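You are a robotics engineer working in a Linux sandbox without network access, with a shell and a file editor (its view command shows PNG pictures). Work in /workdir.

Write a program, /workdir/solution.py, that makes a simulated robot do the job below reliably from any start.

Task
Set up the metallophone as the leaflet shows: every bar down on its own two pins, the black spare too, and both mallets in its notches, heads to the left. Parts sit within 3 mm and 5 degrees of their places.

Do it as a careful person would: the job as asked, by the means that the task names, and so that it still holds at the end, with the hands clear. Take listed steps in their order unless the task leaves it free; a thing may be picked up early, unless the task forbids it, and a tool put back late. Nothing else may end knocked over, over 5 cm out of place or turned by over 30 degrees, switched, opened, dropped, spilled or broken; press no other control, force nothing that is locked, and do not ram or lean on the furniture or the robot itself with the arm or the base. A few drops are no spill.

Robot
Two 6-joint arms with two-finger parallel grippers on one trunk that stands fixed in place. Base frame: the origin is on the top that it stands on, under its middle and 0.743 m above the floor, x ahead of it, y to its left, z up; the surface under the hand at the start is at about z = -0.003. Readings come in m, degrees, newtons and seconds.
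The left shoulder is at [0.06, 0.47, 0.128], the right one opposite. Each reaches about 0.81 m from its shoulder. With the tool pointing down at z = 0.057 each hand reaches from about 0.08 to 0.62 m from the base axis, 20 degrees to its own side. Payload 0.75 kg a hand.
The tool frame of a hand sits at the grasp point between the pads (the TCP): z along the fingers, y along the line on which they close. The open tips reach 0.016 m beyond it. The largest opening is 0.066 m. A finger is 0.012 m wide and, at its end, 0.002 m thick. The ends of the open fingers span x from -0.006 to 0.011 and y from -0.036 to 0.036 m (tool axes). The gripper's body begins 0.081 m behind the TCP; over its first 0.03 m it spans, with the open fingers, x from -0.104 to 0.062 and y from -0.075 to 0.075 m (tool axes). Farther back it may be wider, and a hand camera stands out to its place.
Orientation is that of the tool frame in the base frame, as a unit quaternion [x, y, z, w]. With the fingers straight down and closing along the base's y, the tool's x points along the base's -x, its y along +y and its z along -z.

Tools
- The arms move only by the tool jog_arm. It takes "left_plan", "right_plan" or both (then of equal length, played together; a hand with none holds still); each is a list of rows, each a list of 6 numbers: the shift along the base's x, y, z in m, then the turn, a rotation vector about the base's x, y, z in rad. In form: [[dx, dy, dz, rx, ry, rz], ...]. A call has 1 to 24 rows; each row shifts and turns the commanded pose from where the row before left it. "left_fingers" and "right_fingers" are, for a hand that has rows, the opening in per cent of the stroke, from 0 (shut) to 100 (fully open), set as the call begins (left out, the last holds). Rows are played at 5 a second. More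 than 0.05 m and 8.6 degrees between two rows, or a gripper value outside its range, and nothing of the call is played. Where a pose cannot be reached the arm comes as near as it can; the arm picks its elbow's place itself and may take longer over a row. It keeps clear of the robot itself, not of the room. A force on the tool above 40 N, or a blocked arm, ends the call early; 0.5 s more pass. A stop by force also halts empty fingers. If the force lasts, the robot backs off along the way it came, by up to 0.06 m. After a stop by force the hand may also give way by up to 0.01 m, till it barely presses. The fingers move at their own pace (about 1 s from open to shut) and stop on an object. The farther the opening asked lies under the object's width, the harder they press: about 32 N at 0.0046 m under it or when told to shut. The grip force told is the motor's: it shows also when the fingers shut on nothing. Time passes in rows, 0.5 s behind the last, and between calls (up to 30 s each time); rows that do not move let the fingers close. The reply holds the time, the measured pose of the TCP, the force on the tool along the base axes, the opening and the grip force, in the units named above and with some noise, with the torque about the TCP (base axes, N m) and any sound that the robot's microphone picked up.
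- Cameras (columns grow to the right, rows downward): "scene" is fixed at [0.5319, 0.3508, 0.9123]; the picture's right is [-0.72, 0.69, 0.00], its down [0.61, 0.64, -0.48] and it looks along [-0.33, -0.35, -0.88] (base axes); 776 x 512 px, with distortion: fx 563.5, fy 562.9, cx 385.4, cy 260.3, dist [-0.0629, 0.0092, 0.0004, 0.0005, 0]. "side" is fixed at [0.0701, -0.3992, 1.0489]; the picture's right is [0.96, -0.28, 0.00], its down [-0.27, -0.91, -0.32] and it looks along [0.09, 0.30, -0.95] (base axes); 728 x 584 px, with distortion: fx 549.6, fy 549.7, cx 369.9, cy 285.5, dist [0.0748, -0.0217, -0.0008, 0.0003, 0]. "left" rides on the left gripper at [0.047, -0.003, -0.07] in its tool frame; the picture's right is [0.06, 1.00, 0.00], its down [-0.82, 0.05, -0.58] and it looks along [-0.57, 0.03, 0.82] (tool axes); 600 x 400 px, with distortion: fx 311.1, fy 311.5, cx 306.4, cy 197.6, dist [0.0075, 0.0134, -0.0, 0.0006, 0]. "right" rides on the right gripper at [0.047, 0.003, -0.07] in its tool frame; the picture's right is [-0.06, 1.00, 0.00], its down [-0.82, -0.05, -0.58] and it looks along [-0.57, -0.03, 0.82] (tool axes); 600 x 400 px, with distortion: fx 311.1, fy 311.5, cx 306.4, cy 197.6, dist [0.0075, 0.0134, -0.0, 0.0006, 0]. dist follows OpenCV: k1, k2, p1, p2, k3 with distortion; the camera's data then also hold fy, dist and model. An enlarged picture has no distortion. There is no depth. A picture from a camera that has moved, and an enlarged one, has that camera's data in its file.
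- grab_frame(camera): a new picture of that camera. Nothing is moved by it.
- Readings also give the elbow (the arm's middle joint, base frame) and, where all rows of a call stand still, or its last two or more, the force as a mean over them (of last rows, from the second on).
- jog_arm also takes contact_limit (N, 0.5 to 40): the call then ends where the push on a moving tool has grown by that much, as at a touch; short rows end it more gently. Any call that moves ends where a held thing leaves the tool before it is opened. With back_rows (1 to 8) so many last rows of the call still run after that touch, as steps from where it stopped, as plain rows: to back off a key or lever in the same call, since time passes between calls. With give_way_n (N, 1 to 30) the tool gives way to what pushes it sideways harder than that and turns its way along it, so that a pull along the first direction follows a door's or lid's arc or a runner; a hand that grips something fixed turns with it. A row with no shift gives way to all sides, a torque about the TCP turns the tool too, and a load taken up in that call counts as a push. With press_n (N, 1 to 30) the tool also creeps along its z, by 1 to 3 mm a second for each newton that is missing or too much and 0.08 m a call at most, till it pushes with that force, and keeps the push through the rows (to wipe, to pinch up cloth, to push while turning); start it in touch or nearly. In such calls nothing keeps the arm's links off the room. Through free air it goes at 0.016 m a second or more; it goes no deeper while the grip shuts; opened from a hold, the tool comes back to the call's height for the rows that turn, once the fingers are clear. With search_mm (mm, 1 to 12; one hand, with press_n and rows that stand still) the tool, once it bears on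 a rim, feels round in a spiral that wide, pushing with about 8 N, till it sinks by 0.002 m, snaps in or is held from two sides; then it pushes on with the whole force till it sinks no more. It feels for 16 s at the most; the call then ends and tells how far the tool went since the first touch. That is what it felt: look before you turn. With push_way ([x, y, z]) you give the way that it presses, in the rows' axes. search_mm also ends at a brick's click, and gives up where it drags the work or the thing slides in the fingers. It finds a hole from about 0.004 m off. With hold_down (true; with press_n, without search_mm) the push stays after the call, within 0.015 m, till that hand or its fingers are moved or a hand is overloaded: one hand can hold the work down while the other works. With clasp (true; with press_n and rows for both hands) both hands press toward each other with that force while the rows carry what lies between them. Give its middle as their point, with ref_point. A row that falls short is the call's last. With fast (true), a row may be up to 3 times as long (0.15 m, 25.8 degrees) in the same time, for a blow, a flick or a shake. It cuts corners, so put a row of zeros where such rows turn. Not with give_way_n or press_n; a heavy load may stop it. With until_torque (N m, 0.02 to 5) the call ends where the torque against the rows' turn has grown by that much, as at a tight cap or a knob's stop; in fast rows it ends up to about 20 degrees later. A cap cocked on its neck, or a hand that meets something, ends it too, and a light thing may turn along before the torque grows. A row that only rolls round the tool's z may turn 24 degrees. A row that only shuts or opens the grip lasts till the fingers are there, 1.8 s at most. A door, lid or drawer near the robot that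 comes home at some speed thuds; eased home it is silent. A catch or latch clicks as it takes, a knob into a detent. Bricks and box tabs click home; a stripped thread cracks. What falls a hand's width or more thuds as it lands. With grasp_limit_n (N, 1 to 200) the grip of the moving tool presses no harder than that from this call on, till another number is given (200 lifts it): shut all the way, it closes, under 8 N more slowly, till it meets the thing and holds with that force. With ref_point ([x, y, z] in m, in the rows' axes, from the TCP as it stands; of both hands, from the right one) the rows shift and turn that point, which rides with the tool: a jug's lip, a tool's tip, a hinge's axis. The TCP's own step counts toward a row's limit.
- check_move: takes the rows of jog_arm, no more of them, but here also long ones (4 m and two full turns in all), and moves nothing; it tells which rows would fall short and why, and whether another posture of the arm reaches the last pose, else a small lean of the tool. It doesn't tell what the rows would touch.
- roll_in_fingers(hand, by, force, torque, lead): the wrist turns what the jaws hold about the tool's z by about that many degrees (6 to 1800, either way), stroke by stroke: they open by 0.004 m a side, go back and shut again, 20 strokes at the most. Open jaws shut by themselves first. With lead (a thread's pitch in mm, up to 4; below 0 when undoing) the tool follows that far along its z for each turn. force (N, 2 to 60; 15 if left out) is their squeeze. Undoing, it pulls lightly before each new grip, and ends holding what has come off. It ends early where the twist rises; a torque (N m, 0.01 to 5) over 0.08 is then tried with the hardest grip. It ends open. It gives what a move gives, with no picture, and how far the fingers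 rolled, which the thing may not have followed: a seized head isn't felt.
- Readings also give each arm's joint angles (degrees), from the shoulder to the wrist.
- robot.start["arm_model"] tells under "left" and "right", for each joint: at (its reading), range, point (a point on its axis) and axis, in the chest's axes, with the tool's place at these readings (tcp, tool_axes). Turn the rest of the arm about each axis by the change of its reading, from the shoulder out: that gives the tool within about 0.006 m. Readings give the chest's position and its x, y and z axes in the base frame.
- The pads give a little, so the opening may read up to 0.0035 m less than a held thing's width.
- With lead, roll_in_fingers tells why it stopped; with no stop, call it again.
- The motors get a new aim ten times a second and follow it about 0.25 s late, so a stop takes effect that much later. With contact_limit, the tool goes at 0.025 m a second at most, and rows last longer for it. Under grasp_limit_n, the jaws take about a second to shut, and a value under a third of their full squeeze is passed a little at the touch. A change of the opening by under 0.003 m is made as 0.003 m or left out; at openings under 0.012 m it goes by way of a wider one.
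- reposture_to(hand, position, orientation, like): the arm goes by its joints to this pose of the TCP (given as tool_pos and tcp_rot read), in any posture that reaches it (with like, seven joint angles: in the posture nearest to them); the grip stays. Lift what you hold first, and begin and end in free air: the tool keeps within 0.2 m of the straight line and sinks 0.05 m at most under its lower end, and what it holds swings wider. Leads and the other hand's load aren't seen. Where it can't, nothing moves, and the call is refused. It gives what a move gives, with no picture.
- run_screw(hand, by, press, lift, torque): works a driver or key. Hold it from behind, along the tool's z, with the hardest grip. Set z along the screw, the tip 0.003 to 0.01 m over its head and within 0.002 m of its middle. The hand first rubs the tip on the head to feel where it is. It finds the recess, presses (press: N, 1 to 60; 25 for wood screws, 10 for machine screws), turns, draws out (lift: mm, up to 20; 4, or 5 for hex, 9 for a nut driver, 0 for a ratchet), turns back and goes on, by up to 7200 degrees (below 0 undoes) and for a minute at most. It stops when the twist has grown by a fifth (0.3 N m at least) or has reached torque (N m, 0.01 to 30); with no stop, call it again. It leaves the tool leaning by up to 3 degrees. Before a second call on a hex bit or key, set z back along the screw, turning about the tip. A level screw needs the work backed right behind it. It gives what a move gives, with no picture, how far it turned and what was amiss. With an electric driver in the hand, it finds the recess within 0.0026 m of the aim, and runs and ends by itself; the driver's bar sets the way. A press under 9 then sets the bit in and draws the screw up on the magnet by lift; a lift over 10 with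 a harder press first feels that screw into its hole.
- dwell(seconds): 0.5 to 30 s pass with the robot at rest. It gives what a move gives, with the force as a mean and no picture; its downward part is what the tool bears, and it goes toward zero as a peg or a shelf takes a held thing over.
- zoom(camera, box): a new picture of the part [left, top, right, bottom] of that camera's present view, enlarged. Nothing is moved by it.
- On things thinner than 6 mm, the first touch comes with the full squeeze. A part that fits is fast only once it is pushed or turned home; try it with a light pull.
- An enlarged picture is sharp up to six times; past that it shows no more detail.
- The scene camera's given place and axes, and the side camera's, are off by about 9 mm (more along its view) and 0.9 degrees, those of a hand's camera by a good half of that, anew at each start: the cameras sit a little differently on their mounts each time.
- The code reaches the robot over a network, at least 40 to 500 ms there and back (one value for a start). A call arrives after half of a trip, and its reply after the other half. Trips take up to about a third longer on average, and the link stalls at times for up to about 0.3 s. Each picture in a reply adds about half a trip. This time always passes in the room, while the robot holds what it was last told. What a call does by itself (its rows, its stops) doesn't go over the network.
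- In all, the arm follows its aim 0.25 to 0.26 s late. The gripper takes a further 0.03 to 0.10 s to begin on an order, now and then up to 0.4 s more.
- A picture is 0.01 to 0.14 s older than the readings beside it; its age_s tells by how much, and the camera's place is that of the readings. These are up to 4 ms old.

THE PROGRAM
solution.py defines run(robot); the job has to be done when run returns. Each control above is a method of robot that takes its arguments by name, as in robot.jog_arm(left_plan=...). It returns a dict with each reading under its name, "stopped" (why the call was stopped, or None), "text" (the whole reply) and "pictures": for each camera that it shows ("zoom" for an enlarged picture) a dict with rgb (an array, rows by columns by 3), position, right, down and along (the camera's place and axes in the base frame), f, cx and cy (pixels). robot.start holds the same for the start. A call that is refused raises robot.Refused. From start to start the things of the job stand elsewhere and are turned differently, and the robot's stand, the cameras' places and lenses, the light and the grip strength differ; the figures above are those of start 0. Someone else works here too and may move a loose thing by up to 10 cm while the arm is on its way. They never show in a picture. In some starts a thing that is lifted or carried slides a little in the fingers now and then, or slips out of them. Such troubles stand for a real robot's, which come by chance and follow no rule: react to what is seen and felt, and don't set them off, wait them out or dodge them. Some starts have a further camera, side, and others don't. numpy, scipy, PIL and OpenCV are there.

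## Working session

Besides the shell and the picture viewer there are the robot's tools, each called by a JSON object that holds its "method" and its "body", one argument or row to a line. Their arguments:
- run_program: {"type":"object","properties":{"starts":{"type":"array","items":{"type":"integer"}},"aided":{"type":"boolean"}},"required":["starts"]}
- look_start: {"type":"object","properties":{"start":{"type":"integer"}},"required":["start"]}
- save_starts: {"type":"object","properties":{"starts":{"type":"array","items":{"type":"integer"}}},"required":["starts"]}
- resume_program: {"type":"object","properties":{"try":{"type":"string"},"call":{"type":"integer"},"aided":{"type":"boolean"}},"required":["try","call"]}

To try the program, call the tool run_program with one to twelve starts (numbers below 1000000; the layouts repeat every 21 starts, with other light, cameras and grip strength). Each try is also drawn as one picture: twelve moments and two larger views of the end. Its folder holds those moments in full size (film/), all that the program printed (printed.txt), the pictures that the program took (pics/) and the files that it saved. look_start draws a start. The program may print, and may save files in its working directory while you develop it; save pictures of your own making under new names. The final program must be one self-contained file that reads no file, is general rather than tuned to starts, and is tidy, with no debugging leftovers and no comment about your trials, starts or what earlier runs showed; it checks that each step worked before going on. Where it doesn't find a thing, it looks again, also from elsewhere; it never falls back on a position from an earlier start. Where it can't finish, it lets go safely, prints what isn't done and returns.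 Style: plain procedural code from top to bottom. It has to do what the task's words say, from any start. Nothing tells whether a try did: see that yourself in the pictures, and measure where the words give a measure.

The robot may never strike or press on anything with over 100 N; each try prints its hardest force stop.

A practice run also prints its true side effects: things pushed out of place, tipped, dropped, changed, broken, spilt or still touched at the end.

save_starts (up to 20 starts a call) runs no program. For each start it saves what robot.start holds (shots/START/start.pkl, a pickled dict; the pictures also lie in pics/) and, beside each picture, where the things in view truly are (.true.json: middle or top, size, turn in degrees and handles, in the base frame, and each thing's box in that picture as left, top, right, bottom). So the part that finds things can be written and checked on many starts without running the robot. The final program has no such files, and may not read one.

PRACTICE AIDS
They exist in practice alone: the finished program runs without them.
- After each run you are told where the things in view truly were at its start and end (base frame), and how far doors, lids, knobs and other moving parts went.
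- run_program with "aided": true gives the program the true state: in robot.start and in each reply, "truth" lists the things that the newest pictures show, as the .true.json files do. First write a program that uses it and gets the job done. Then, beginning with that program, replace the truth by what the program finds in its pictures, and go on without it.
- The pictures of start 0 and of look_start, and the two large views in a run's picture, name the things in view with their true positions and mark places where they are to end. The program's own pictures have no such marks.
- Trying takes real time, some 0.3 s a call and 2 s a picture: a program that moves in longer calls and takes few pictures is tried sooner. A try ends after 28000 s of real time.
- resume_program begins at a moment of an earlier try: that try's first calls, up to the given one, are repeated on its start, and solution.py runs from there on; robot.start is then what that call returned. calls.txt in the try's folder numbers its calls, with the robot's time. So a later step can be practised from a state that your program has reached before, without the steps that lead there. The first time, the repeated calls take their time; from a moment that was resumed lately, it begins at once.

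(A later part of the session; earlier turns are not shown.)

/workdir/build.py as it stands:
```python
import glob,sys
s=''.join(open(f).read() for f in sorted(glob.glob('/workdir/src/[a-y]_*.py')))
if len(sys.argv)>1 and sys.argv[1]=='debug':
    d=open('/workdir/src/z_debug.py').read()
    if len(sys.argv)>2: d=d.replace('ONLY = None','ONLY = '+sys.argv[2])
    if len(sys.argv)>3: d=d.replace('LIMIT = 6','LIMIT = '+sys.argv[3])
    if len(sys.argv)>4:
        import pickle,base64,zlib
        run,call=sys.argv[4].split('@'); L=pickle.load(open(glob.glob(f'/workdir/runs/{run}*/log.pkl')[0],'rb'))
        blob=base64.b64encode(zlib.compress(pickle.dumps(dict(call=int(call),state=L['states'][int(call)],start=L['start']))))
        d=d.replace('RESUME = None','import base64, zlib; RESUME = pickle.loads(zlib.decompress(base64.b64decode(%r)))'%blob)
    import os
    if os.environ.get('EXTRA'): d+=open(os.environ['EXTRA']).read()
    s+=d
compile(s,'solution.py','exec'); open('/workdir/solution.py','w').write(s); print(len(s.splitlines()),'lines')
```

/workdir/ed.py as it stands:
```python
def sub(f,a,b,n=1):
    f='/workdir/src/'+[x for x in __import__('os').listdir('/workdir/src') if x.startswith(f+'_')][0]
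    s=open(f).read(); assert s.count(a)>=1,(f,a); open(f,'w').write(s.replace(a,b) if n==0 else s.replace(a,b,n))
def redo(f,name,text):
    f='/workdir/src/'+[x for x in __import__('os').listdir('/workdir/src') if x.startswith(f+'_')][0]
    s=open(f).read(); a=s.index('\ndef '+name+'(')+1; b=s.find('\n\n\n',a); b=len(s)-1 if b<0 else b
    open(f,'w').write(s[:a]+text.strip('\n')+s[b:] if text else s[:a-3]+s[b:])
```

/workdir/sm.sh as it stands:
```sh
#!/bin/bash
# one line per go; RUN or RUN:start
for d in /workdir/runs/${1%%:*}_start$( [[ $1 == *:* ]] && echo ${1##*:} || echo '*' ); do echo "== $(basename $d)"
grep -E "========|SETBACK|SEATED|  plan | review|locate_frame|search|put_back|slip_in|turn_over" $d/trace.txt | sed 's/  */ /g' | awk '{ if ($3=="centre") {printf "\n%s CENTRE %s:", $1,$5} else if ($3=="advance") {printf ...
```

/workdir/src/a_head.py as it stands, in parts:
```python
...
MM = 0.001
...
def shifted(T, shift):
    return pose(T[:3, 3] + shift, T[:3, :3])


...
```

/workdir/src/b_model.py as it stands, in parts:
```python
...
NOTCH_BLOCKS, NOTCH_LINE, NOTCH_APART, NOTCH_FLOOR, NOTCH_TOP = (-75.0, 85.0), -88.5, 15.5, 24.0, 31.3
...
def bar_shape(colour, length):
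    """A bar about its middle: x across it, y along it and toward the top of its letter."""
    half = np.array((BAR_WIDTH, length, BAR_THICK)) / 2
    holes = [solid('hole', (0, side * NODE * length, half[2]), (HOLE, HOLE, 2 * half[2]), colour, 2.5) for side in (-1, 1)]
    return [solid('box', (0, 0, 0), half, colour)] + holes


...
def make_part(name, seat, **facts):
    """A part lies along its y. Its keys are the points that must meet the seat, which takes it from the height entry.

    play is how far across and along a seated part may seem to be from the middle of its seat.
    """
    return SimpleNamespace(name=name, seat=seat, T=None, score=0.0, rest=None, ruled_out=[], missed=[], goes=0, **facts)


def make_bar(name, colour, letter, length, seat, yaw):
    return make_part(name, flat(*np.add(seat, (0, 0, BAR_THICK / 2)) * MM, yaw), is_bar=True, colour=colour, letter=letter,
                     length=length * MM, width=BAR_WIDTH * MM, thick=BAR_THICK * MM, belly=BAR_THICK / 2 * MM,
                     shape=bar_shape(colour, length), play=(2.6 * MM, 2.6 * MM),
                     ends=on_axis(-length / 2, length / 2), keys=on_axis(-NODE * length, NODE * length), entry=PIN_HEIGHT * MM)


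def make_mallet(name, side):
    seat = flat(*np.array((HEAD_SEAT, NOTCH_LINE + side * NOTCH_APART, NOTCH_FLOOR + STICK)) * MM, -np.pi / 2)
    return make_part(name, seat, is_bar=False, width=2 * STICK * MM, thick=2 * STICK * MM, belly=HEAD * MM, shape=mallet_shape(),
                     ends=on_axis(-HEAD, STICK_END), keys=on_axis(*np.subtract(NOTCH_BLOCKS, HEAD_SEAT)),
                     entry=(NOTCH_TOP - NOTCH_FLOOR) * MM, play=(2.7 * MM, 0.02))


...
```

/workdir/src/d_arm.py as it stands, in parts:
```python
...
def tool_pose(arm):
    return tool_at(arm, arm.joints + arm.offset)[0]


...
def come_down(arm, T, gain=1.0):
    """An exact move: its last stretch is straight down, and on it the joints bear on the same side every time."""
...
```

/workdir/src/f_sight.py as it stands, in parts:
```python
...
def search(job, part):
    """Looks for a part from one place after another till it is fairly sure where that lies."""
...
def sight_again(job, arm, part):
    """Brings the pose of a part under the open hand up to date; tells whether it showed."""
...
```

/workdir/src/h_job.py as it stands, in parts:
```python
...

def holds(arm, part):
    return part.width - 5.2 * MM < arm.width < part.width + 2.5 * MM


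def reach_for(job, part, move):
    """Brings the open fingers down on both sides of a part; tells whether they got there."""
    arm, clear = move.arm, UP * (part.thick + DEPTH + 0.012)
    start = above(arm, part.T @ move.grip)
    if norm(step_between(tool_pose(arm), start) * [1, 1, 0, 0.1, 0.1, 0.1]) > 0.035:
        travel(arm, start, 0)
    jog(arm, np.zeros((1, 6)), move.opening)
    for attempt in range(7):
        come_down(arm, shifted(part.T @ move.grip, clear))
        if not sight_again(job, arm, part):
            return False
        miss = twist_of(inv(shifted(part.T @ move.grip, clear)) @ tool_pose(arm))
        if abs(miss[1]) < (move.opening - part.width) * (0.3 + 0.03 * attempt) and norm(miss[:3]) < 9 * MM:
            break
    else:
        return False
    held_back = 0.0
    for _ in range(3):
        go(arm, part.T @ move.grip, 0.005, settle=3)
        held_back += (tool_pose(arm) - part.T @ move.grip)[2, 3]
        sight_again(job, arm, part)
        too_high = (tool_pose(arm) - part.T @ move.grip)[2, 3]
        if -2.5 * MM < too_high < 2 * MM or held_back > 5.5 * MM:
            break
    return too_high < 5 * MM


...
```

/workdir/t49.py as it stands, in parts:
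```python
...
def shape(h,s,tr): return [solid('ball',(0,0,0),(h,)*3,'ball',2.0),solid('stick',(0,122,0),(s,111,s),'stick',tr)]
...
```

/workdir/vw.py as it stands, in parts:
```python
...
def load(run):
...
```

View /workdir/start0/pics/000_scene.png

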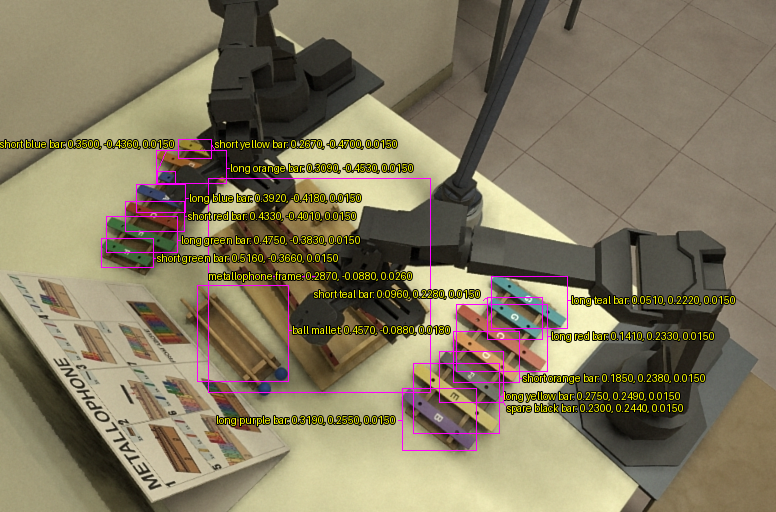

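```bash
cd /workdir && cat > t50.py <<'E'
import glob,re,sys,numpy as np
for d in sorted(glob.glob('runs/02[0-6]_*')):
    try: L=open(d+'/trace.txt').read().split('\n')
    except: continue
    part=None; out={'bar':[], 'mal':[]}; lag=[]
    for i,l in enumerate(L):
        if '========' in l: part='mal' if 'mallet' in l else 'bar'
        if ' deliver' in l:
            # previous go lines
            gos=[x for x in L[i-2:i] if ' go ' in x]
            if len(gos)>=1:
                g=gos[0]; w=float(g.split('w ')[-1]); out[part].append(w)
                left=re.findall(r'left \[([^\]]*)\]',g)[0].split(); lag.append(float(left[2]))
    print(d[5:], 'bar',sorted(set(out['bar'])),'mal',out['mal'],'lag',min(lag or [0]),max(lag or [0]))
E
python3 t50.py; cat ed.py tr.sh; sed -n 1,60p runs/024_start30/trace.txt | cut -c1-170
```

```text
020_start1 bar [18.8] mal [5.3] lag -3.9 1.7
021_start16 bar [18.9] mal [] lag 0.3 2.6
022_start16 bar [18.9] mal [3.1, 5.3, 3.1, 3.1, 5.0] lag -6.2 1.8
023_start21 bar [18.8, 18.9, 19.0, 19.1] mal [5.3, 5.3, 3.1, 3.0, 5.0] lag -8.0 2.2
023_start22 bar [18.8, 18.9] mal [5.0, 5.0, 3.5] lag -10.6 2.0
024_start23 bar [19.0] mal [5.4, 5.4] lag -7.7 2.0
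024_start24 bar [18.9] mal [5.3, 5.3, 5.3, 5.3, 5.3, 5.3, 5.3, 5.3] lag -9.3 2.3
024_start25 bar [18.7, 18.9] mal [3.3, 5.3, 5.3] lag -8.4 3.3
024_start30 bar [18.9, 19.1] mal [5.4, 5.4] lag -7.8 1.9
025_start24 bar [] mal [5.3, 5.3] lag 0.8 1.1
026_start26 bar [19.0, 19.2] mal [3.6, 5.5, 5.5, 5.5] lag -10.3 2.8
026_start28 bar [19.0] mal [5.6, 5.3, 5.6] lag -2.5 3.1
def sub(f,a,b,n=1):
    f='/workdir/src/'+[x for x in __import__('os').listdir('/workdir/src') if x.startswith(f+'_')][0]
    s=open(f).read(); assert s.count(a)>=1,(f,a); open(f,'w').write(s.replace(a,b) if n==0 else s.replace(a,b,n))
def redo(f,name,text):
    f='/workdir/src/'+[x for x in __import__('os').listdir('/workdir/src') if x.startswith(f+'_')][0]
    s=open(f).read(); a=s.index('\ndef '+name+'(')+1; b=s.find('\n\n\n',a); b=len(s)-1 if b<0 else b
    open(f,'w').write(s[:a]+text.strip('\n')+s[b:] if text else s[:a-3]+s[b:])
#!/bin/bash
awk -v a=$2 -v b=$3 '$1>=a && $1<=b' /workdir/runs/${1%%:*}_start$( [[ $1 == *:* ]] && echo ${1##*:} || echo '*' )/trace.txt | grep -v -E "${HIDE:-grip \[}" | sed 's/  */ /g' | cut -c1-${4:-150}
   0    0.0  spot h 18 s-green:0.97 l-green:0.95 s-red:0.94 s-orange:0.93 s-yellow:0.93 l-blue:0.92 l-orange:0.91 s-blue:0.86 s-teal:0.86 l-red:0.85 l-teal:0.80 l-purple:
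   0    0.0  spot h 18 l-red:0.87 s-orange:0.87 l-yellow:0.85 l-purple:0.80 s-yellow:0.77 l-blue:0.70 s-teal:0.69 s-red:0.67 l-green:0.64 l-orange:0.63 s-green:0.57 s-bla
   0    0.0  advance ======== spare black bar
   0    0.0   locate_frame
   1    4.2    travel l [327.8 437.2 220. ] left [0.3 0.5 0. ] [-0.  -0.2  0. ] w 66.1
   2    5.7    travel r [ 327.8 -437.   220. ] left [0.5 0.6 0.5] [-0.2 -0.1  0.2] w 66.1
   3    5.7    fit#0 frame sup 0.85 n 236 off 1.8 [ 7.3  2.3 -4. ] [-1.   0.8  0.3] 
   3    5.7    fit#1 frame sup 0.40 n 101 off 0.8 [-2.8 -1.7 -1.2] [0.2 0.2 0.3] 
   3    5.7    fit#2 frame sup 0.35 n 96 off 0.6 [-4.6 -0.8 -0.3] [0.1 0.2 0.1] 
   3    5.7    fit#3 frame sup 0.36 n 95 off 0.8 [-5.3 -0.9  1. ] [0.1 0.2 0.4] 
   3    5.7   calibrate
   4   12.8    travel l [200.  142.6 200. ] left [ 0.9 -0.  -2.7] [ 0.  -0.   0.7] w 66.1
   5   12.8    fit#4 fingers sup 0.89 n 100 off 2.1 [-1.9  2.1  6.4] [0.1 0.1 0.6] 
   5   12.8    fit#5 frame sup 0.99 n 391 off 1.6 [15.7  9.7 -3.8] [ 0.  -0.1  1.3] 
   6   16.3    travel l [248.1 132.9 160. ] left [ 0.9 -1.3 -0.8] [-0.2 -0.1 -0. ] w 66.1
   7   16.3    fit#6 fingers sup 0.96 n 109 off 2.2 [-1.9  2.1  6.4] [0.1 0.1 0.7] 
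   7   16.3    fit#7 frame sup 0.99 n 462 off 0.9 [ 1.  -3.4 -0.1] [-0.1  0.1 -0. ] 
   8   19.8    travel l [223.7  87.4 130. ] left [-1.1 -1.3 -1.4] [ 0.4  0.1 -0.4] w 66.1
   9   19.8    fit#8 fingers sup 0.79 n 89 off 2.1 [-1.9  2.1  6.5] [0.1 0.2 0.6] 
   9   19.8    fit#9 frame sup 0.97 n 412 off 0.9 [-2.5  1.6 -0.1] [ 0.2 -0.1  0.1] 
   9   19.8   mount [ 1.9 -2.2 -6.4] offset [ 2.   0.3 -1.1  0.2  0.9  0.7]
   9   19.8   calibrate
  10   24.6    travel l [327.8 437.2 220. ] left [-4.7 -0.8 -2.9] [0.4 0.3 0.2] w 66.1
  11   28.9    travel r [205.3 -80.1 200. ] left [-1.5  0.4 -2.9] [-0.5  0.3 -0.6] w 66.1
  12   28.9    fit#10 fingers sup 0.87 n 106 off 1.9 [-2.7  5.3 -2.5] [-0.4  0.   0.2] 
  12   28.9    fit#11 frame sup 0.87 n 344 off 2.0 [-5.7 12.3 -3.9] [ 1.8  4.3 -1.2] 
  13   32.4    travel r [258.6 -70.6 160. ] left [ 1.2  0.  -2.5] [-0.5 -0.3 -0. ] w 66.1
  14   32.4    fit#12 fingers sup 0.90 n 110 off 1.9 [-2.7  5.3 -2.4] [-0.3  0.   0.2] 
  14   32.4    fit#13 frame sup 0.92 n 371 off 0.9 [-1.5  2.1  2. ] [-0.   0.2  0. ] 
  15   36.0    travel r [226.3 -23.9 130. ] left [-2.6  1.7 -2.1] [-0.1  0.2  0.4] w 66.1
  16   36.0    fit#14 fingers sup 0.90 n 110 off 1.9 [-2.7  5.4 -2.4] [-0.3  0.   0.2] 
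  16   36.0    fit#15 frame sup 0.94 n 412 off 0.7 [ 0.9 -0.6  2.1] [-0.2 -0.1 -0. ] 
  16   36.0   mount [ 2.7 -5.4  2.4] offset [ 2.7 -1.9  2.7 -4.6 -0.7  1.7]
  16   36.0   plan left cost 1.3 way 1 place 12 open 40 lean 0 seat
  16   36.0   inspect
  17   41.2    travel r [ 327.8 -437.   220. ] left [-4.4 -0.8 -4.5] [-0.1  0.9  0.1] w 66.1
  18   45.7    travel l [383.3 376.4 104. ] left [-1.8  0.4 -0.3] [-0.5  0.2  0.4] w 66.1
  19   45.7    misfit 249.07 [-7.1 -7.1]
  19   45.7    spot h 18 s-black:1.01 s-orange:0.85 s-teal:0.52 l-yellow:0.48 l-purple:0.45 l-red:0.34 l-teal:0.31
  19   45.7    fit#16 black sup 0.99 n 134 off 1.2 [ 0.6 -0.8 -2.5] [-1.5 -3.  -0.8] 1.0 0.9 1.0
  19   45.7    worth 0.98
  19   45.7    fit#17 orange sup 0.98 n 141 off 1.0 [ 0.3 -0.5 -0.7] [-0.6 -0.2  1.4] 1.0 0.9 0.9
  19   45.7    worth 0.98
  19   45.7    misfit 249.32 [ -8.8 -10.4]
  19   45.7   at [411.8 356.1  15.5] yaw 17.4 tilt -1.5 
  19   45.7   plan left cost 0.5 way 1 place 18 open 40 lean 0 seat
  19   45.7   take
  21   52.6    down l [407.1 371.1  45.6] left [ 1.  -2.1  1. ] [-0.5 -0.3  0.6] w 40.0
  22   52.6    fit#18 black sup 0.96 n 179 off 0.9 [-0.6 -0.5  1.5] [1.1 0.1 0.2] 1.0 0.9 0.9
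  22   52.6    tip [ 1.  15.6 13.5] True
  23   56.2    go l [406.7 370.3  28.4] left [0.2 1.7 0.4] [ 0.1 -0.2 -0.6] w 40.0
  24   56.2    fit#19 black sup 0.96 n 218 off 0.2 [ 0.2 -0.1  0.1] [ 0.1 -0.2  0. ] 1.0 1.0 0.8
  24   56.2    tip [ 0.2 19.5 -4.2] True
  26   61.2    go l [405.6 372.3  49.7] left [-0.5  0.5  0.7] [ 0.1 -0.2  0.1] w 18.9
  27   62.8    go l [405.1 372.8 104. ] left [-0.1  0.1  0.4] [-0.  0. -0.] w 18.9
  27   62.8   deliver
  29   69.9    travel l [374.2 137.  104. ] left [ 1.6  0.7 -2.2] [0.2 0.5 0.1] w 18.9
  30   69.9    fit#20 black sup 0.95 n 190 off 0.3 [ 0. -0. -0.] [-0.9 -0.  -0.1] 0.9 1.0 1.0
  30   69.9    grip [-0.1 20.4 -4.9] w 18.9
  30   69.9    fit#21 frame sup 0.94 n 215 off 2.1 [ 2.7 -5.6  0.7] [ 0. -0. -0.] Traceback (most recent call last):
  File "/workdir/t50.py", line 12, in <module>
    g=gos[0]; w=float(g.split('w ')[-1]); out[part].append(w)
                ~~~~~^^^^^^^^^^^^^^^^^^^
ValueError: could not convert string to float: ' 756 1784.7     SETBACK the first mallet does not go into its seat'
```

```bash
cd /workdir && cp -r src old/src_v6 && cat > e1.py <<'E'
from ed import *
sub('b',"shape=bar_shape(colour, length), play=(2.6 * MM, 2.6 * MM),","shape=bar_shape(colour, length), play=(2.6 * MM, 2.6 * MM), sinks=2.2 * MM,")
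sub('b',"entry=(NOTCH_TOP - NOTCH_FLOOR) * MM, play=(2.7 * MM, 0.02))","entry=(NOTCH_TOP - NOTCH_FLOOR) * MM, play=(2.7 * MM, 0.02), sinks=5 * MM)")
sub('b',"play is how far across and along a seated part may seem to be from the middle of its seat.","play is how far across and along a seated part may seem to be from the middle of its seat; sinks is how far it may\n    sink into the pads of the fingers.")
redo('h','holds','''def holds(arm, part):
    return part.width - part.sinks < arm.width < part.width + 0.5 * MM''')
sub('h',"""        come_down(arm, shifted(part.T @ move.grip, clear))
        if not sight_again(job, arm, part):
""","""        come_down(arm, shifted(part.T @ move.grip, clear))
        if (tool_pose(arm) - part.T @ move.grip)[2, 3] > clear[2] + 9 * MM or not sight_again(job, arm, part):
""")
E
python3 e1.py && python3 build.py debug None 12 && python3 - <<'E'
import glob,re,numpy as np
v=[]
for d in sorted(glob.glob('/workdir/runs/02[0-6]_*')):
    for l in open(d+'/trace.txt'):
        if re.search(r' down [lr] ',l):
            v.append((float(re.findall(r'left \[([^\]]*)\]',l)[0].split()[2]),d[-11:],l.split()[0]))
v.sort(); print(len(v),v[:5],v[-15:])
E
```

```text
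1845 lines
918 [(-12.7, '022_start16', '334'), (-10.4, '/020_start1', '157'), (-9.7, '026_start36', '476'), (-9.3, '023_start22', '468'), (-9.3, '023_start22', '499')] [(5.0, '024_start23', '333'), (5.4, '022_start16', '344'), (5.9, '022_start16', '217'), (5.9, '026_start40', '827'), (6.1, '026_start28', '211'), (10.1, '026_start28', '209'), (13.2, '/020_start1', '357'), (16.1, '022_start16', '226'), (20.3, '026_start34', '848'), (21.4, '026_start34', '850'), (28.9, '026_start34', '840'), (31.3, '022_start16', '213'), (31.5, '026_start34', '857'), (32.3, '022_start16', '203'), (36.3, '022_start16', '190')]
```

{"method": "run_program", "body": {
  "starts": [27,29,31,32,35,38,39]
}}

```text
start 27: the program ran to its end; ended at 1321 s after 568 calls; force stops 0; side effects: none; picture: runs/027_start27/film.png
truly, at the start (base frame, m): metallophone frame middle [0.2, -0.058, 0.022], turned -92.0 degrees; long red bar middle [0.152, 0.277, 0.011], turned 0.0 degrees; long orange bar middle [0.21, -0.369, 0.011], turned -19.0 degrees; long yellow bar middle [0.287, 0.277, 0.011], turned 0.0 degrees; long green bar middle [0.38, -0.426, 0.011], turned -19.0 degrees; long teal bar middle [0.062, 0.278, 0.011], turned 0.0 degrees; long blue bar middle [0.295, -0.398, 0.011], turned -19.0 degrees; long purple bar middle [0.332, 0.277, 0.011], turned 0.0 degrees; short red bar middle [0.338, -0.412, 0.011], turned -19.0 degrees; short orange bar middle [0.197, 0.277, 0.011], turned 0.0 degrees; short yellow bar middle [0.167, -0.354, 0.011], turned -19.0 degrees; short green bar middle [0.423, -0.441, 0.011], turned -19.0 degrees; short teal bar middle [0.107, 0.278, 0.011], turned 0.0 degrees; short blue bar middle [0.252, -0.383, 0.011], turned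 -19.0 degrees; spare black bar middle [0.242, 0.277, 0.011], turned 0.0 degrees; ball mallet middle [0.362, -0.063, 0.014], turned -92.0 degrees
truly, at the end (base frame, m): metallophone frame middle [0.2, -0.058, 0.022], turned -92.0 degrees; long red bar middle [0.233, 0.104, 0.039], turned -92.0 degrees; long orange bar middle [0.233, 0.077, 0.039], turned -92.0 degrees; long yellow bar middle [0.231, 0.05, 0.039], turned -92.0 degrees; long green bar middle [0.23, 0.023, 0.039], turned -92.0 degrees; long teal bar middle [0.229, -0.004, 0.039], turned -92.0 degrees; long blue bar middle [0.229, -0.031, 0.039], turned -92.0 degrees; long purple bar middle [0.228, -0.058, 0.039], turned -92.0 degrees; short red bar middle [0.226, -0.085, 0.039], turned -92.0 degrees; short orange bar middle [0.226, -0.113, 0.039], turned -92.0 degrees; short yellow bar middle [0.226, -0.139, 0.039], turned -92.0 degrees; short green bar middle [0.224, -0.167, 0.039], turned -92.0 degrees; short teal bar middle [0.223, -0.193, 0.039], turned -91.0 degrees; short blue bar middle [0.222, -0.22, 0.039], turned -92.0 degrees; spare black bar middle [0.3, -0.172, 0.019], turned 178.0 degrees; ball mallet middle [0.096, -0.055, 0.021], turned -92.0 degrees
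Setback: the left arm was stopped: stopped in row 8 (left hand): the held thing left the tool; the commanded pose is now the measured one
Setback: the left arm was stopped: stopped in row 4 (left hand): the held thing left the tool; the commanded pose is now the measured one
The metallophone is set up.
setbacks 2 calls 568 pics 171 robot time 1318 real 1471

start 29: the program ran to its end; ended at 1044 s after 487 calls; force stops 0; side effects: none; picture: runs/027_start29/film.png
truly, at the start (base frame, m): metallophone frame middle [0.305, 0.052, 0.028], turned -94.0 degrees; long red bar middle [0.409, 0.377, 0.018], turned -2.0 degrees; long orange bar middle [0.216, -0.339, 0.018], turned 1.0 degrees; long yellow bar middle [0.544, 0.372, 0.018], turned -2.0 degrees; long green bar middle [0.396, -0.336, 0.018], turned 1.0 degrees; long teal bar middle [0.319, 0.381, 0.018], turned -2.0 degrees; long blue bar middle [0.306, -0.337, 0.018], turned 1.0 degrees; long purple bar middle [0.589, 0.37, 0.018], turned -2.0 degrees; short red bar middle [0.351, -0.336, 0.018], turned 1.0 degrees; short orange bar middle [0.454, 0.375, 0.018], turned -2.0 degrees; short yellow bar middle [0.171, -0.339, 0.018], turned 1.0 degrees; short green bar middle [0.441, -0.335, 0.018], turned 1.0 degrees; short teal bar middle [0.364, 0.379, 0.018], turned -2.0 degrees; short blue bar middle [0.273, -0.266, 0.011], turned 162.0 degrees; spare black bar middle [0.499, 0.374, 0.018], turned -2.0 degrees; ball mallet middle [0.46, -0.005, 0.02], turned -91.0 degrees
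truly, at the end (base frame, m): metallophone frame middle [0.305, 0.052, 0.028], turned -94.0 degrees; long red bar middle [0.343, 0.213, 0.046], turned -94.0 degrees; long orange bar middle [0.341, 0.186, 0.046], turned -94.0 degrees; long yellow bar middle [0.338, 0.159, 0.046], turned -94.0 degrees; long green bar middle [0.338, 0.132, 0.046], turned -94.0 degrees; long teal bar middle [0.336, 0.105, 0.046], turned -94.0 degrees; long blue bar middle [0.333, 0.079, 0.046], turned -94.0 degrees; long purple bar middle [0.331, 0.052, 0.046], turned -94.0 degrees; short red bar middle [0.329, 0.025, 0.046], turned -94.0 degrees; short orange bar middle [0.329, -0.003, 0.046], turned -93.0 degrees; short yellow bar middle [0.326, -0.03, 0.046], turned -94.0 degrees; short green bar middle [0.324, -0.056, 0.046], turned -94.0 degrees; short teal bar middle [0.323, -0.083, 0.046], turned -94.0 degrees; short blue bar middle [0.322, -0.111, 0.046], turned -94.0 degrees; spare black bar middle [0.4, -0.067, 0.026], turned 176.0 degrees; ball mallet middle [0.233, 0.056, 0.027], turned -94.0 degrees
The metallophone is set up.
setbacks 0 calls 487 pics 153 robot time 1041 real 1145

start 31: the program ran to its end; ended at 1149 s after 524 calls; force stops 0; side effects: none; picture: runs/027_start31/film.png
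truly, at the start (base frame, m): metallophone frame middle [0.305, 0.033, 0.025], turned -82.0 degrees; long red bar middle [0.281, 0.359, 0.015], turned 14.0 degrees; long orange bar middle [0.388, -0.321, 0.015], turned 20.0 degrees; long yellow bar middle [0.412, 0.392, 0.015], turned 14.0 degrees; long green bar middle [0.557, -0.259, 0.015], turned 20.0 degrees; long teal bar middle [0.193, 0.338, 0.015], turned 14.0 degrees; long blue bar middle [0.472, -0.29, 0.015], turned 20.0 degrees; long purple bar middle [0.455, 0.403, 0.015], turned 14.0 degrees; short red bar middle [0.514, -0.275, 0.015], turned 20.0 degrees; short orange bar middle [0.324, 0.37, 0.015], turned 14.0 degrees; short yellow bar middle [0.345, -0.337, 0.015], turned 20.0 degrees; short green bar middle [0.599, -0.244, 0.015], turned 20.0 degrees; short teal bar middle [0.237, 0.349, 0.015], turned 14.0 degrees; short blue bar middle [0.43, -0.306, 0.015], turned 20.0 degrees; spare black bar middle [0.368, 0.381, 0.015], turned 14.0 degrees; ball mallet middle [0.463, 0.066, 0.017], turned -79.0 degrees
truly, at the end (base frame, m): metallophone frame middle [0.305, 0.033, 0.025], turned -82.0 degrees; long red bar middle [0.309, 0.198, 0.043], turned -82.0 degrees; long orange bar middle [0.313, 0.171, 0.043], turned -82.0 degrees; long yellow bar middle [0.317, 0.144, 0.043], turned -82.0 degrees; long green bar middle [0.32, 0.118, 0.043], turned -82.0 degrees; long teal bar middle [0.326, 0.09, 0.043], turned -82.0 degrees; long blue bar middle [0.327, 0.064, 0.043], turned -82.0 degrees; long purple bar middle [0.331, 0.037, 0.043], turned -83.0 degrees; short red bar middle [0.336, 0.011, 0.043], turned -82.0 degrees; short orange bar middle [0.34, -0.016, 0.043], turned -82.0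 degrees; short yellow bar middle [0.342, -0.043, 0.043], turned -82.0 degrees; short green bar middle [0.347, -0.069, 0.043], turned -83.0 degrees; short teal bar middle [0.349, -0.096, 0.043], turned -82.0 degrees; short blue bar middle [0.353, -0.123, 0.043], turned -82.0 degrees; spare black bar middle [0.422, -0.063, 0.023], turned -172.0 degrees; ball mallet middle [0.201, 0.018, 0.024], turned -82.0 degrees
The metallophone is set up.
setbacks 0 calls 524 pics 162 robot time 1146 real 1348

start 32: the program ran to its end; ended at 1374 s after 622 calls; force stops 0; side effects: none; picture: runs/027_start32/film.png
truly, at the start (base frame, m): metallophone frame middle [0.312, -0.024, 0.02], turned -102.0 degrees; long red bar middle [0.312, 0.34, 0.009], turned -15.0 degrees; long orange bar middle [0.41, -0.392, 0.009], turned 18.0 degrees; long yellow bar middle [0.443, 0.305, 0.009], turned -15.0 degrees; long green bar middle [0.582, -0.337, 0.009], turned 18.0 degrees; long teal bar middle [0.225, 0.363, 0.009], turned -15.0 degrees; long blue bar middle [0.496, -0.365, 0.009], turned 18.0 degrees; long purple bar middle [0.486, 0.294, 0.009], turned -15.0 degrees; short red bar middle [0.539, -0.351, 0.009], turned 18.0 degrees; short orange bar middle [0.356, 0.328, 0.009], turned -15.0 degrees; short yellow bar middle [0.368, -0.406, 0.009], turned 18.0 degrees; short green bar middle [0.624, -0.323, 0.009], turned 18.0 degrees; short teal bar middle [0.269, 0.352, 0.009], turned -15.0 degrees; short blue bar middle [0.453, -0.378, 0.009], turned 18.0 degrees; spare black bar middle [0.399, 0.317, 0.009], turned -15.0 degrees; ball mallet middle [0.512, -0.024, 0.012], turned -95.0 degrees
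truly, at the end (base frame, m): metallophone frame middle [0.312, -0.024, 0.02], turned -102.0 degrees; long red bar middle [0.372, 0.13, 0.037], turned -102.0 degrees; long orange bar middle [0.365, 0.103, 0.037], turned -102.0 degrees; long yellow bar middle [0.361, 0.077, 0.037], turned -102.0 degrees; long green bar middle [0.354, 0.051, 0.037], turned -102.0 degrees; long teal bar middle [0.349, 0.024, 0.037], turned -102.0 degrees; long blue bar middle [0.343, -0.002, 0.037], turned -102.0 degrees; long purple bar middle [0.337, -0.029, 0.037], turned -102.0 degrees; short red bar middle [0.332, -0.055, 0.037], turned -102.0 degrees; short orange bar middle [0.327, -0.082, 0.037], turned -102.0 degrees; short yellow bar middle [0.322, -0.109, 0.037], turned -102.0 degrees; short green bar middle [0.317, -0.136, 0.037], turned -102.0 degrees; short teal bar middle [0.311, -0.161, 0.037], turned -102.0 degrees; short blue bar middle [0.304, -0.187, 0.037], turned -102.0 degrees; spare black bar middle [0.391, -0.155, 0.017], turned 169.0 degrees; ball mallet middle [0.209, -0.002, 0.019], turned -102.0 degrees
Setback: the left arm was stopped: stopped in row 4 (left hand): the held thing left the tool; the commanded pose is now the measured one
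Setback: the right arm was stopped: stopped in row 8 (right hand): the held thing left the tool; the commanded pose is now the measured one
Setback: the right arm was stopped: stopped in row 4 (right hand): the held thing left the tool; the commanded pose is now the measured one
The metallophone is set up.
setbacks 3 calls 622 pics 192 robot time 1371 real 1589

start 35: the program ran to its end; ended at 1370 s after 591 calls; force stops 0; side effects: none; picture: runs/027_start35/film.png
truly, at the start (base frame, m): metallophone frame middle [0.256, -0.08, 0.019], turned -73.0 degrees; long red bar middle [0.275, 0.254, 0.009], turned 22.0 degrees; long orange bar middle [0.345, -0.387, 0.009], turned 10.0 degrees; long yellow bar middle [0.401, 0.304, 0.009], turned 22.0 degrees; long green bar middle [0.522, -0.356, 0.009], turned 10.0 degrees; long teal bar middle [0.192, 0.22, 0.009], turned 22.0 degrees; long blue bar middle [0.434, -0.371, 0.009], turned 10.0 degrees; long purple bar middle [0.443, 0.32, 0.009], turned 22.0 degrees; short red bar middle [0.478, -0.363, 0.009], turned 10.0 degrees; short orange bar middle [0.317, 0.27, 0.009], turned 22.0 degrees; short yellow bar middle [0.301, -0.394, 0.009], turned 10.0 degrees; short green bar middle [0.567, -0.348, 0.009], turned 10.0 degrees; short teal bar middle [0.233, 0.237, 0.009], turned 22.0 degrees; short blue bar middle [0.389, -0.379, 0.009], turned 10.0 degrees; spare black bar middle [0.359, 0.287, 0.009], turned 22.0 degrees; ball mallet middle [0.471, -0.103, 0.011], turned -77.0 degrees
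truly, at the end (base frame, m): metallophone frame middle [0.256, -0.08, 0.019], turned -73.0 degrees; long red bar middle [0.235, 0.083, 0.037], turned -73.0 degrees; long orange bar middle [0.242, 0.058, 0.037], turned -73.0 degrees; long yellow bar middle [0.25, 0.032, 0.037], turned -73.0 degrees; long green bar middle [0.258, 0.006, 0.037], turned -73.0 degrees; long teal bar middle [0.267, -0.019, 0.037], turned -73.0 degrees; long blue bar middle [0.273, -0.046, 0.037], turned -73.0 degrees; long purple bar middle [0.282, -0.071, 0.037], turned -73.0 degrees; short red bar middle [0.291, -0.097, 0.037], turned -73.0 degrees; short orange bar middle [0.298, -0.123, 0.037], turned -73.0 degrees; short yellow bar middle [0.305, -0.149, 0.037], turned -73.0 degrees; short green bar middle [0.312, -0.175, 0.037], turned -73.0 degrees; short teal bar middle [0.321, -0.2, 0.037], turned -73.0 degrees; short blue bar middle [0.33, -0.228, 0.037], turned -73.0 degrees; spare black bar middle [0.387, -0.157, 0.017], turned -163.0 degrees; ball mallet middle [0.158, -0.111, 0.018], turned -74.0 degrees
The metallophone is set up.
setbacks 0 calls 591 pics 184 robot time 1366 real 1583

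start 38: the program ran to its end; ended at 1117 s after 507 calls; force stops 0; side effects: none; picture: runs/027_start38/film.png
truly, at the start (base frame, m): metallophone frame middle [0.248, 0.067, 0.025], turned -88.0 degrees; long red bar middle [0.282, 0.376, 0.014], turned -3.0 degrees; long orange bar middle [0.17, -0.228, 0.014], turned -12.0 degrees; long yellow bar middle [0.416, 0.369, 0.014], turned -3.0 degrees; long green bar middle [0.346, -0.266, 0.014], turned -12.0 degrees; long teal bar middle [0.192, 0.38, 0.014], turned -3.0 degrees; long blue bar middle [0.258, -0.247, 0.014], turned -12.0 degrees; long purple bar middle [0.461, 0.366, 0.014], turned -3.0 degrees; short red bar middle [0.302, -0.256, 0.014], turned -12.0 degrees; short orange bar middle [0.327, 0.373, 0.014], turned -3.0 degrees; short yellow bar middle [0.126, -0.219, 0.014], turned -12.0 degrees; short green bar middle [0.39, -0.275, 0.014], turned -12.0 degrees; short teal bar middle [0.237, 0.378, 0.014], turned -3.0 degrees; short blue bar middle [0.22, -0.284, 0.013], turned 165.0 degrees; spare black bar middle [0.372, 0.371, 0.014], turned -3.0 degrees; ball mallet middle [0.443, 0.015, 0.017], turned -82.0 degrees
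truly, at the end (base frame, m): metallophone frame middle [0.248, 0.067, 0.025], turned -88.0 degrees; long red bar middle [0.271, 0.229, 0.042], turned -89.0 degrees; long orange bar middle [0.272, 0.204, 0.042], turned -88.0 degrees; long yellow bar middle [0.273, 0.176, 0.042], turned -89.0 degrees; long green bar middle [0.273, 0.15, 0.042], turned -88.0 degrees; long teal bar middle [0.273, 0.123, 0.042], turned -88.0 degrees; long blue bar middle [0.275, 0.096, 0.042], turned -88.0 degrees; long purple bar middle [0.276, 0.069, 0.042], turned -88.0 degrees; short red bar middle [0.275, 0.042, 0.042], turned -88.0 degrees; short orange bar middle [0.277, 0.015, 0.042], turned -88.0 degrees; short yellow bar middle [0.278, -0.012, 0.042], turned 92.0 degrees; short green bar middle [0.277, -0.039, 0.042], turned -88.0 degrees; short teal bar middle [0.279, -0.066, 0.042], turned -88.0 degrees; short blue bar middle [0.28, -0.094, 0.042], turned -88.0 degrees; spare black bar middle [0.354, -0.041, 0.022], turned -178.0 degrees; ball mallet middle [0.144, 0.063, 0.024], turned -89.0 degrees
Setback: the left arm was stopped: stopped in row 8 (left hand): the held thing left the tool; the commanded pose is now the measured one
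Setback: the right arm was stopped: stopped in row 7 (right hand): the held thing left the tool; the commanded pose is now the measured one
Setback: the short yellow bar is not where it was seen
The metallophone is set up.
setbacks 3 calls 507 pics 161 robot time 1114 real 1245

start 39: the program ran to its end; ended at 1207 s after 573 calls; force stops 0; side effects: none; picture: runs/027_start39/film.png
truly, at the start (base frame, m): metallophone frame middle [0.243, -0.021, 0.025], turned -88.0 degrees; long red bar middle [0.17, 0.314, 0.015], turned 19.0 degrees; long orange bar middle [0.392, -0.32, 0.015], turned 11.0 degrees; long yellow bar middle [0.297, 0.358, 0.015], turned 19.0 degrees; long green bar middle [0.569, -0.286, 0.015], turned 11.0 degrees; long teal bar middle [0.085, 0.284, 0.015], turned 19.0 degrees; long blue bar middle [0.48, -0.303, 0.015], turned 11.0 degrees; long purple bar middle [0.34, 0.373, 0.015], turned 19.0 degrees; short red bar middle [0.525, -0.295, 0.015], turned 11.0 degrees; short orange bar middle [0.212, 0.328, 0.015], turned 19.0 degrees; short yellow bar middle [0.348, -0.329, 0.015], turned 11.0 degrees; short green bar middle [0.613, -0.278, 0.015], turned 11.0 degrees; short teal bar middle [0.127, 0.299, 0.015], turned 19.0 degrees; short blue bar middle [0.436, -0.312, 0.015], turned 11.0 degrees; spare black bar middle [0.255, 0.343, 0.015], turned 19.0 degrees; ball mallet middle [0.432, -0.035, 0.017], turned -81.0 degrees
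truly, at the end (base frame, m): metallophone frame middle [0.243, -0.021, 0.025], turned -88.0 degrees; long red bar middle [0.264, 0.143, 0.043], turned -88.0 degrees; long orange bar middle [0.265, 0.115, 0.043], turned -89.0 degrees; long yellow bar middle [0.266, 0.088, 0.043], turned -89.0 degrees; long green bar middle [0.268, 0.062, 0.043], turned -88.0 degrees; long teal bar middle [0.269, 0.034, 0.043], turned -89.0 degrees; long blue bar middle [0.269, 0.008, 0.043], turned -88.0 degrees; long purple bar middle [0.27, -0.019, 0.043], turned 92.0 degrees; short red bar middle [0.271, -0.047, 0.043], turned -88.0 degrees; short orange bar middle [0.271, -0.073, 0.043], turned -88.0 degrees; short yellow bar middle [0.272, -0.1, 0.043], turned -88.0 degrees; short green bar middle [0.274, -0.127, 0.043], turned -88.0 degrees; short teal bar middle [0.275, -0.154, 0.043], turned -88.0 degrees; short blue bar middle [0.276, -0.183, 0.043], turned -88.0 degrees; spare black bar middle [0.351, -0.13, 0.023], turned -177.0 degrees; ball mallet middle [0.17, -0.023, 0.024], turned -88.0 degrees
Setback: the left arm was stopped: stopped in row 5 (left hand): the held thing left the tool; the commanded pose is now the measured one
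The metallophone is set up.
setbacks 1 calls 573 pics 180 robot time 1203 real 1386
```

```bash
cd /workdir && ./sm.sh 027 | cut -c1-260; echo; for s in 27 32 38 39; do echo == $s; grep -B3 "left the tool; the commanded" runs/027_start$s/trace.txt | grep -E " go | travel | down |!!" | sed 's/  */ /g' | cut -c1-90; done; ls runs/027_start38/film | tail -4
```

```text
== 027_start27

225 long purple: L- L- [236 left arm was stopped: stopped in row 8 (left hand): the held thing left]
289 short orange: L-> L-> [301 left arm was stopped: stopped in row 4 (left hand): the held thing left]
510 second mallet: R+ R+ inT OK review locate_frame
536 CENTRE second: OK review locate_frame
== 027_start29

460 second mallet: R+ R+ inT OK review locate_frame
== 027_start31

498 second mallet: L+ L+ inT OK review locate_frame
== 027_start32

65 long red: L+ L+ [77 left arm was stopped: stopped in row 4 (left hand): the held thing left]
203 long teal: L- L- inF inT OK
365 short green: R-> R-> [375 right arm was stopped: stopped in row 8 (right hand): the held thing left]
528 second mallet: R+ R+ [541 right arm was stopped: stopped in row 4 (right hand): the held thing left]
541 second mallet: R+ R+ inT OK review locate_frame
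571 CENTRE first: OK
600 CENTRE second: OK review locate_frame
== 027_start35

531 second mallet: R+ R+ inT OK review locate_frame
559 CENTRE first: OK review locate_frame
== 027_start38

0 spare black: locate_frame L- L- [26 left arm was stopped: stopped in row 8 (left hand): the held thing left]
327 short yellow: R- R- [340 right arm was stopped: stopped in row 7 (right hand): the held thing left]
340 short yellow: R- [342 short yellow bar is not where it was seen]
477 second mallet: L+ L+ inT OK review locate_frame
== 027_start39

232 long purple: L- L- [246 left arm was stopped: stopped in row 5 (left hand): the held thing left]
491 second mallet: R+ R+ inT OK review locate_frame
523 CENTRE first: OK
555 CENTRE second: OK review locate_frame

== 27
 233 549.4 go l [345.4 262. 29.4] left [-0.5 -1.4 -0. ] [-0.3 0.1 -0.3] w 39.6
 236 554.7 !! stopped in row 8 (left hand): the held thing left the tool; the commanded po
 300 705.9 go l [205.7 252. 53.5] left [ 0.8 -0.2 2.1] [ 0.1 -0.1 -0. ] w 18.7
 301 707.7 !! stopped in row 4 (left hand): the held thing left the tool; the commanded po
== 32
 76 173.8 go l [315.8 354.2 46.1] left [-0.2 0.7 1.3] [ 0. 0.2 -0.3] w 18.9
 77 176.1 !! stopped in row 4 (left hand): the held thing left the tool; the commanded pos
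 372 832.1 go r [ 627.8 -326.4 31.3] left [ 0.6 -1.7 -0.5] [-0. 0.3 -0.3] w 39.9
 375 837.3 !! stopped in row 8 (right hand): the held thing left the tool; the commanded p
 540 1210.2 go r [502.5 -31.9 57. ] left [-0.4 -2. -1.2] [-0.6 0.2 0. ] w 5.3
 541 1212.2 !! stopped in row 4 (right hand): the held thing left the tool; the commanded 
== 38
 23 53.4 go l [368.4 356.4 27.7] left [ 0.1 0.6 -0.1] [ 0.1 -0. 0.2] w 40.0
 26 58.5 !! stopped in row 8 (left hand): the held thing left the tool; the commanded pose
 338 750.0 go r [ 126.9 -225.9 49. ] left [ 0.2 -1.8 0.7] [-0.5 -0.1 0. ] w 19.1
 339 752.0 go r [ 127.1 -227.7 104. ] left [-0.1 -0.3 -0.6] [0.2 0. 0.7] w 19.1
 340 754.6 !! stopped in row 7 (right hand): the held thing left the tool; the commanded p
== 39
 243 523.6 go l [343.3 351.4 48.4] left [ 0.6 -0. 2. ] [ 0.1 -0.2 0. ] w 18.9
 244 525.0 go l [343.9 351.3 104. ] left [-1.9 0.9 1.3] [-0. 0. -0.1] w 18.9
 246 528.0 !! stopped in row 5 (left hand): the held thing left the tool; the commanded po
08_742s.png
09_870s.png
10_993s.png
11_1117s.png
```

```bash
cd /workdir && ls runs/027_start38/pics | tail -3; ls runs/027_start39/pics | tail -3; python3 - <<'E'
import cv2,glob,numpy as np
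ims=[]
for s in (38,39):
    f=sorted(glob.glob(f'/workdir/runs/027_start{s}/pics/*zoom*.png'))[-1]
    im=cv2.imread(f); ims.append(cv2.resize(im,(int(im.shape[1]*520/im.shape[0]),520),interpolation=cv2.INTER_AREA))
cv2.imwrite('/workdir/m0.png',np.hstack(ims))
E
python3 - <<'E'
import pickle
L=pickle.load(open('/workdir/runs/026_start40/log.pkl','rb'))
print(L['truth'][-1][1][:3] if isinstance(L['truth'][-1][1],list) else str(L['truth'][-1][1])[:900])
E
```

```text
562_side.png
563_zoom.json
563_zoom.png
630_side.png
631_zoom.json
631_zoom.png
[{'name': 'metallophone frame', 'centre': [0.288, -0.064, 0.021], 'size': [0.38, 0.236, 0.058], 'yaw': -116.0, 'tilt': 0, 'foot_top_z': [-0.008, 0.05]}, {'name': 'long red bar', 'centre': [0.385, 0.07, 0.038], 'size': [0.02, 0.172, 0.005], 'yaw': -116.0, 'tilt': 0, 'foot_top_z': [0.036, 0.041]}, {'name': 'long orange bar', 'centre': [0.355, -0.022, 0.038], 'size': [0.02, 0.165, 0.005], 'yaw': 64.0, 'tilt': 180, 'foot_top_z': [0.036, 0.041]}]
```

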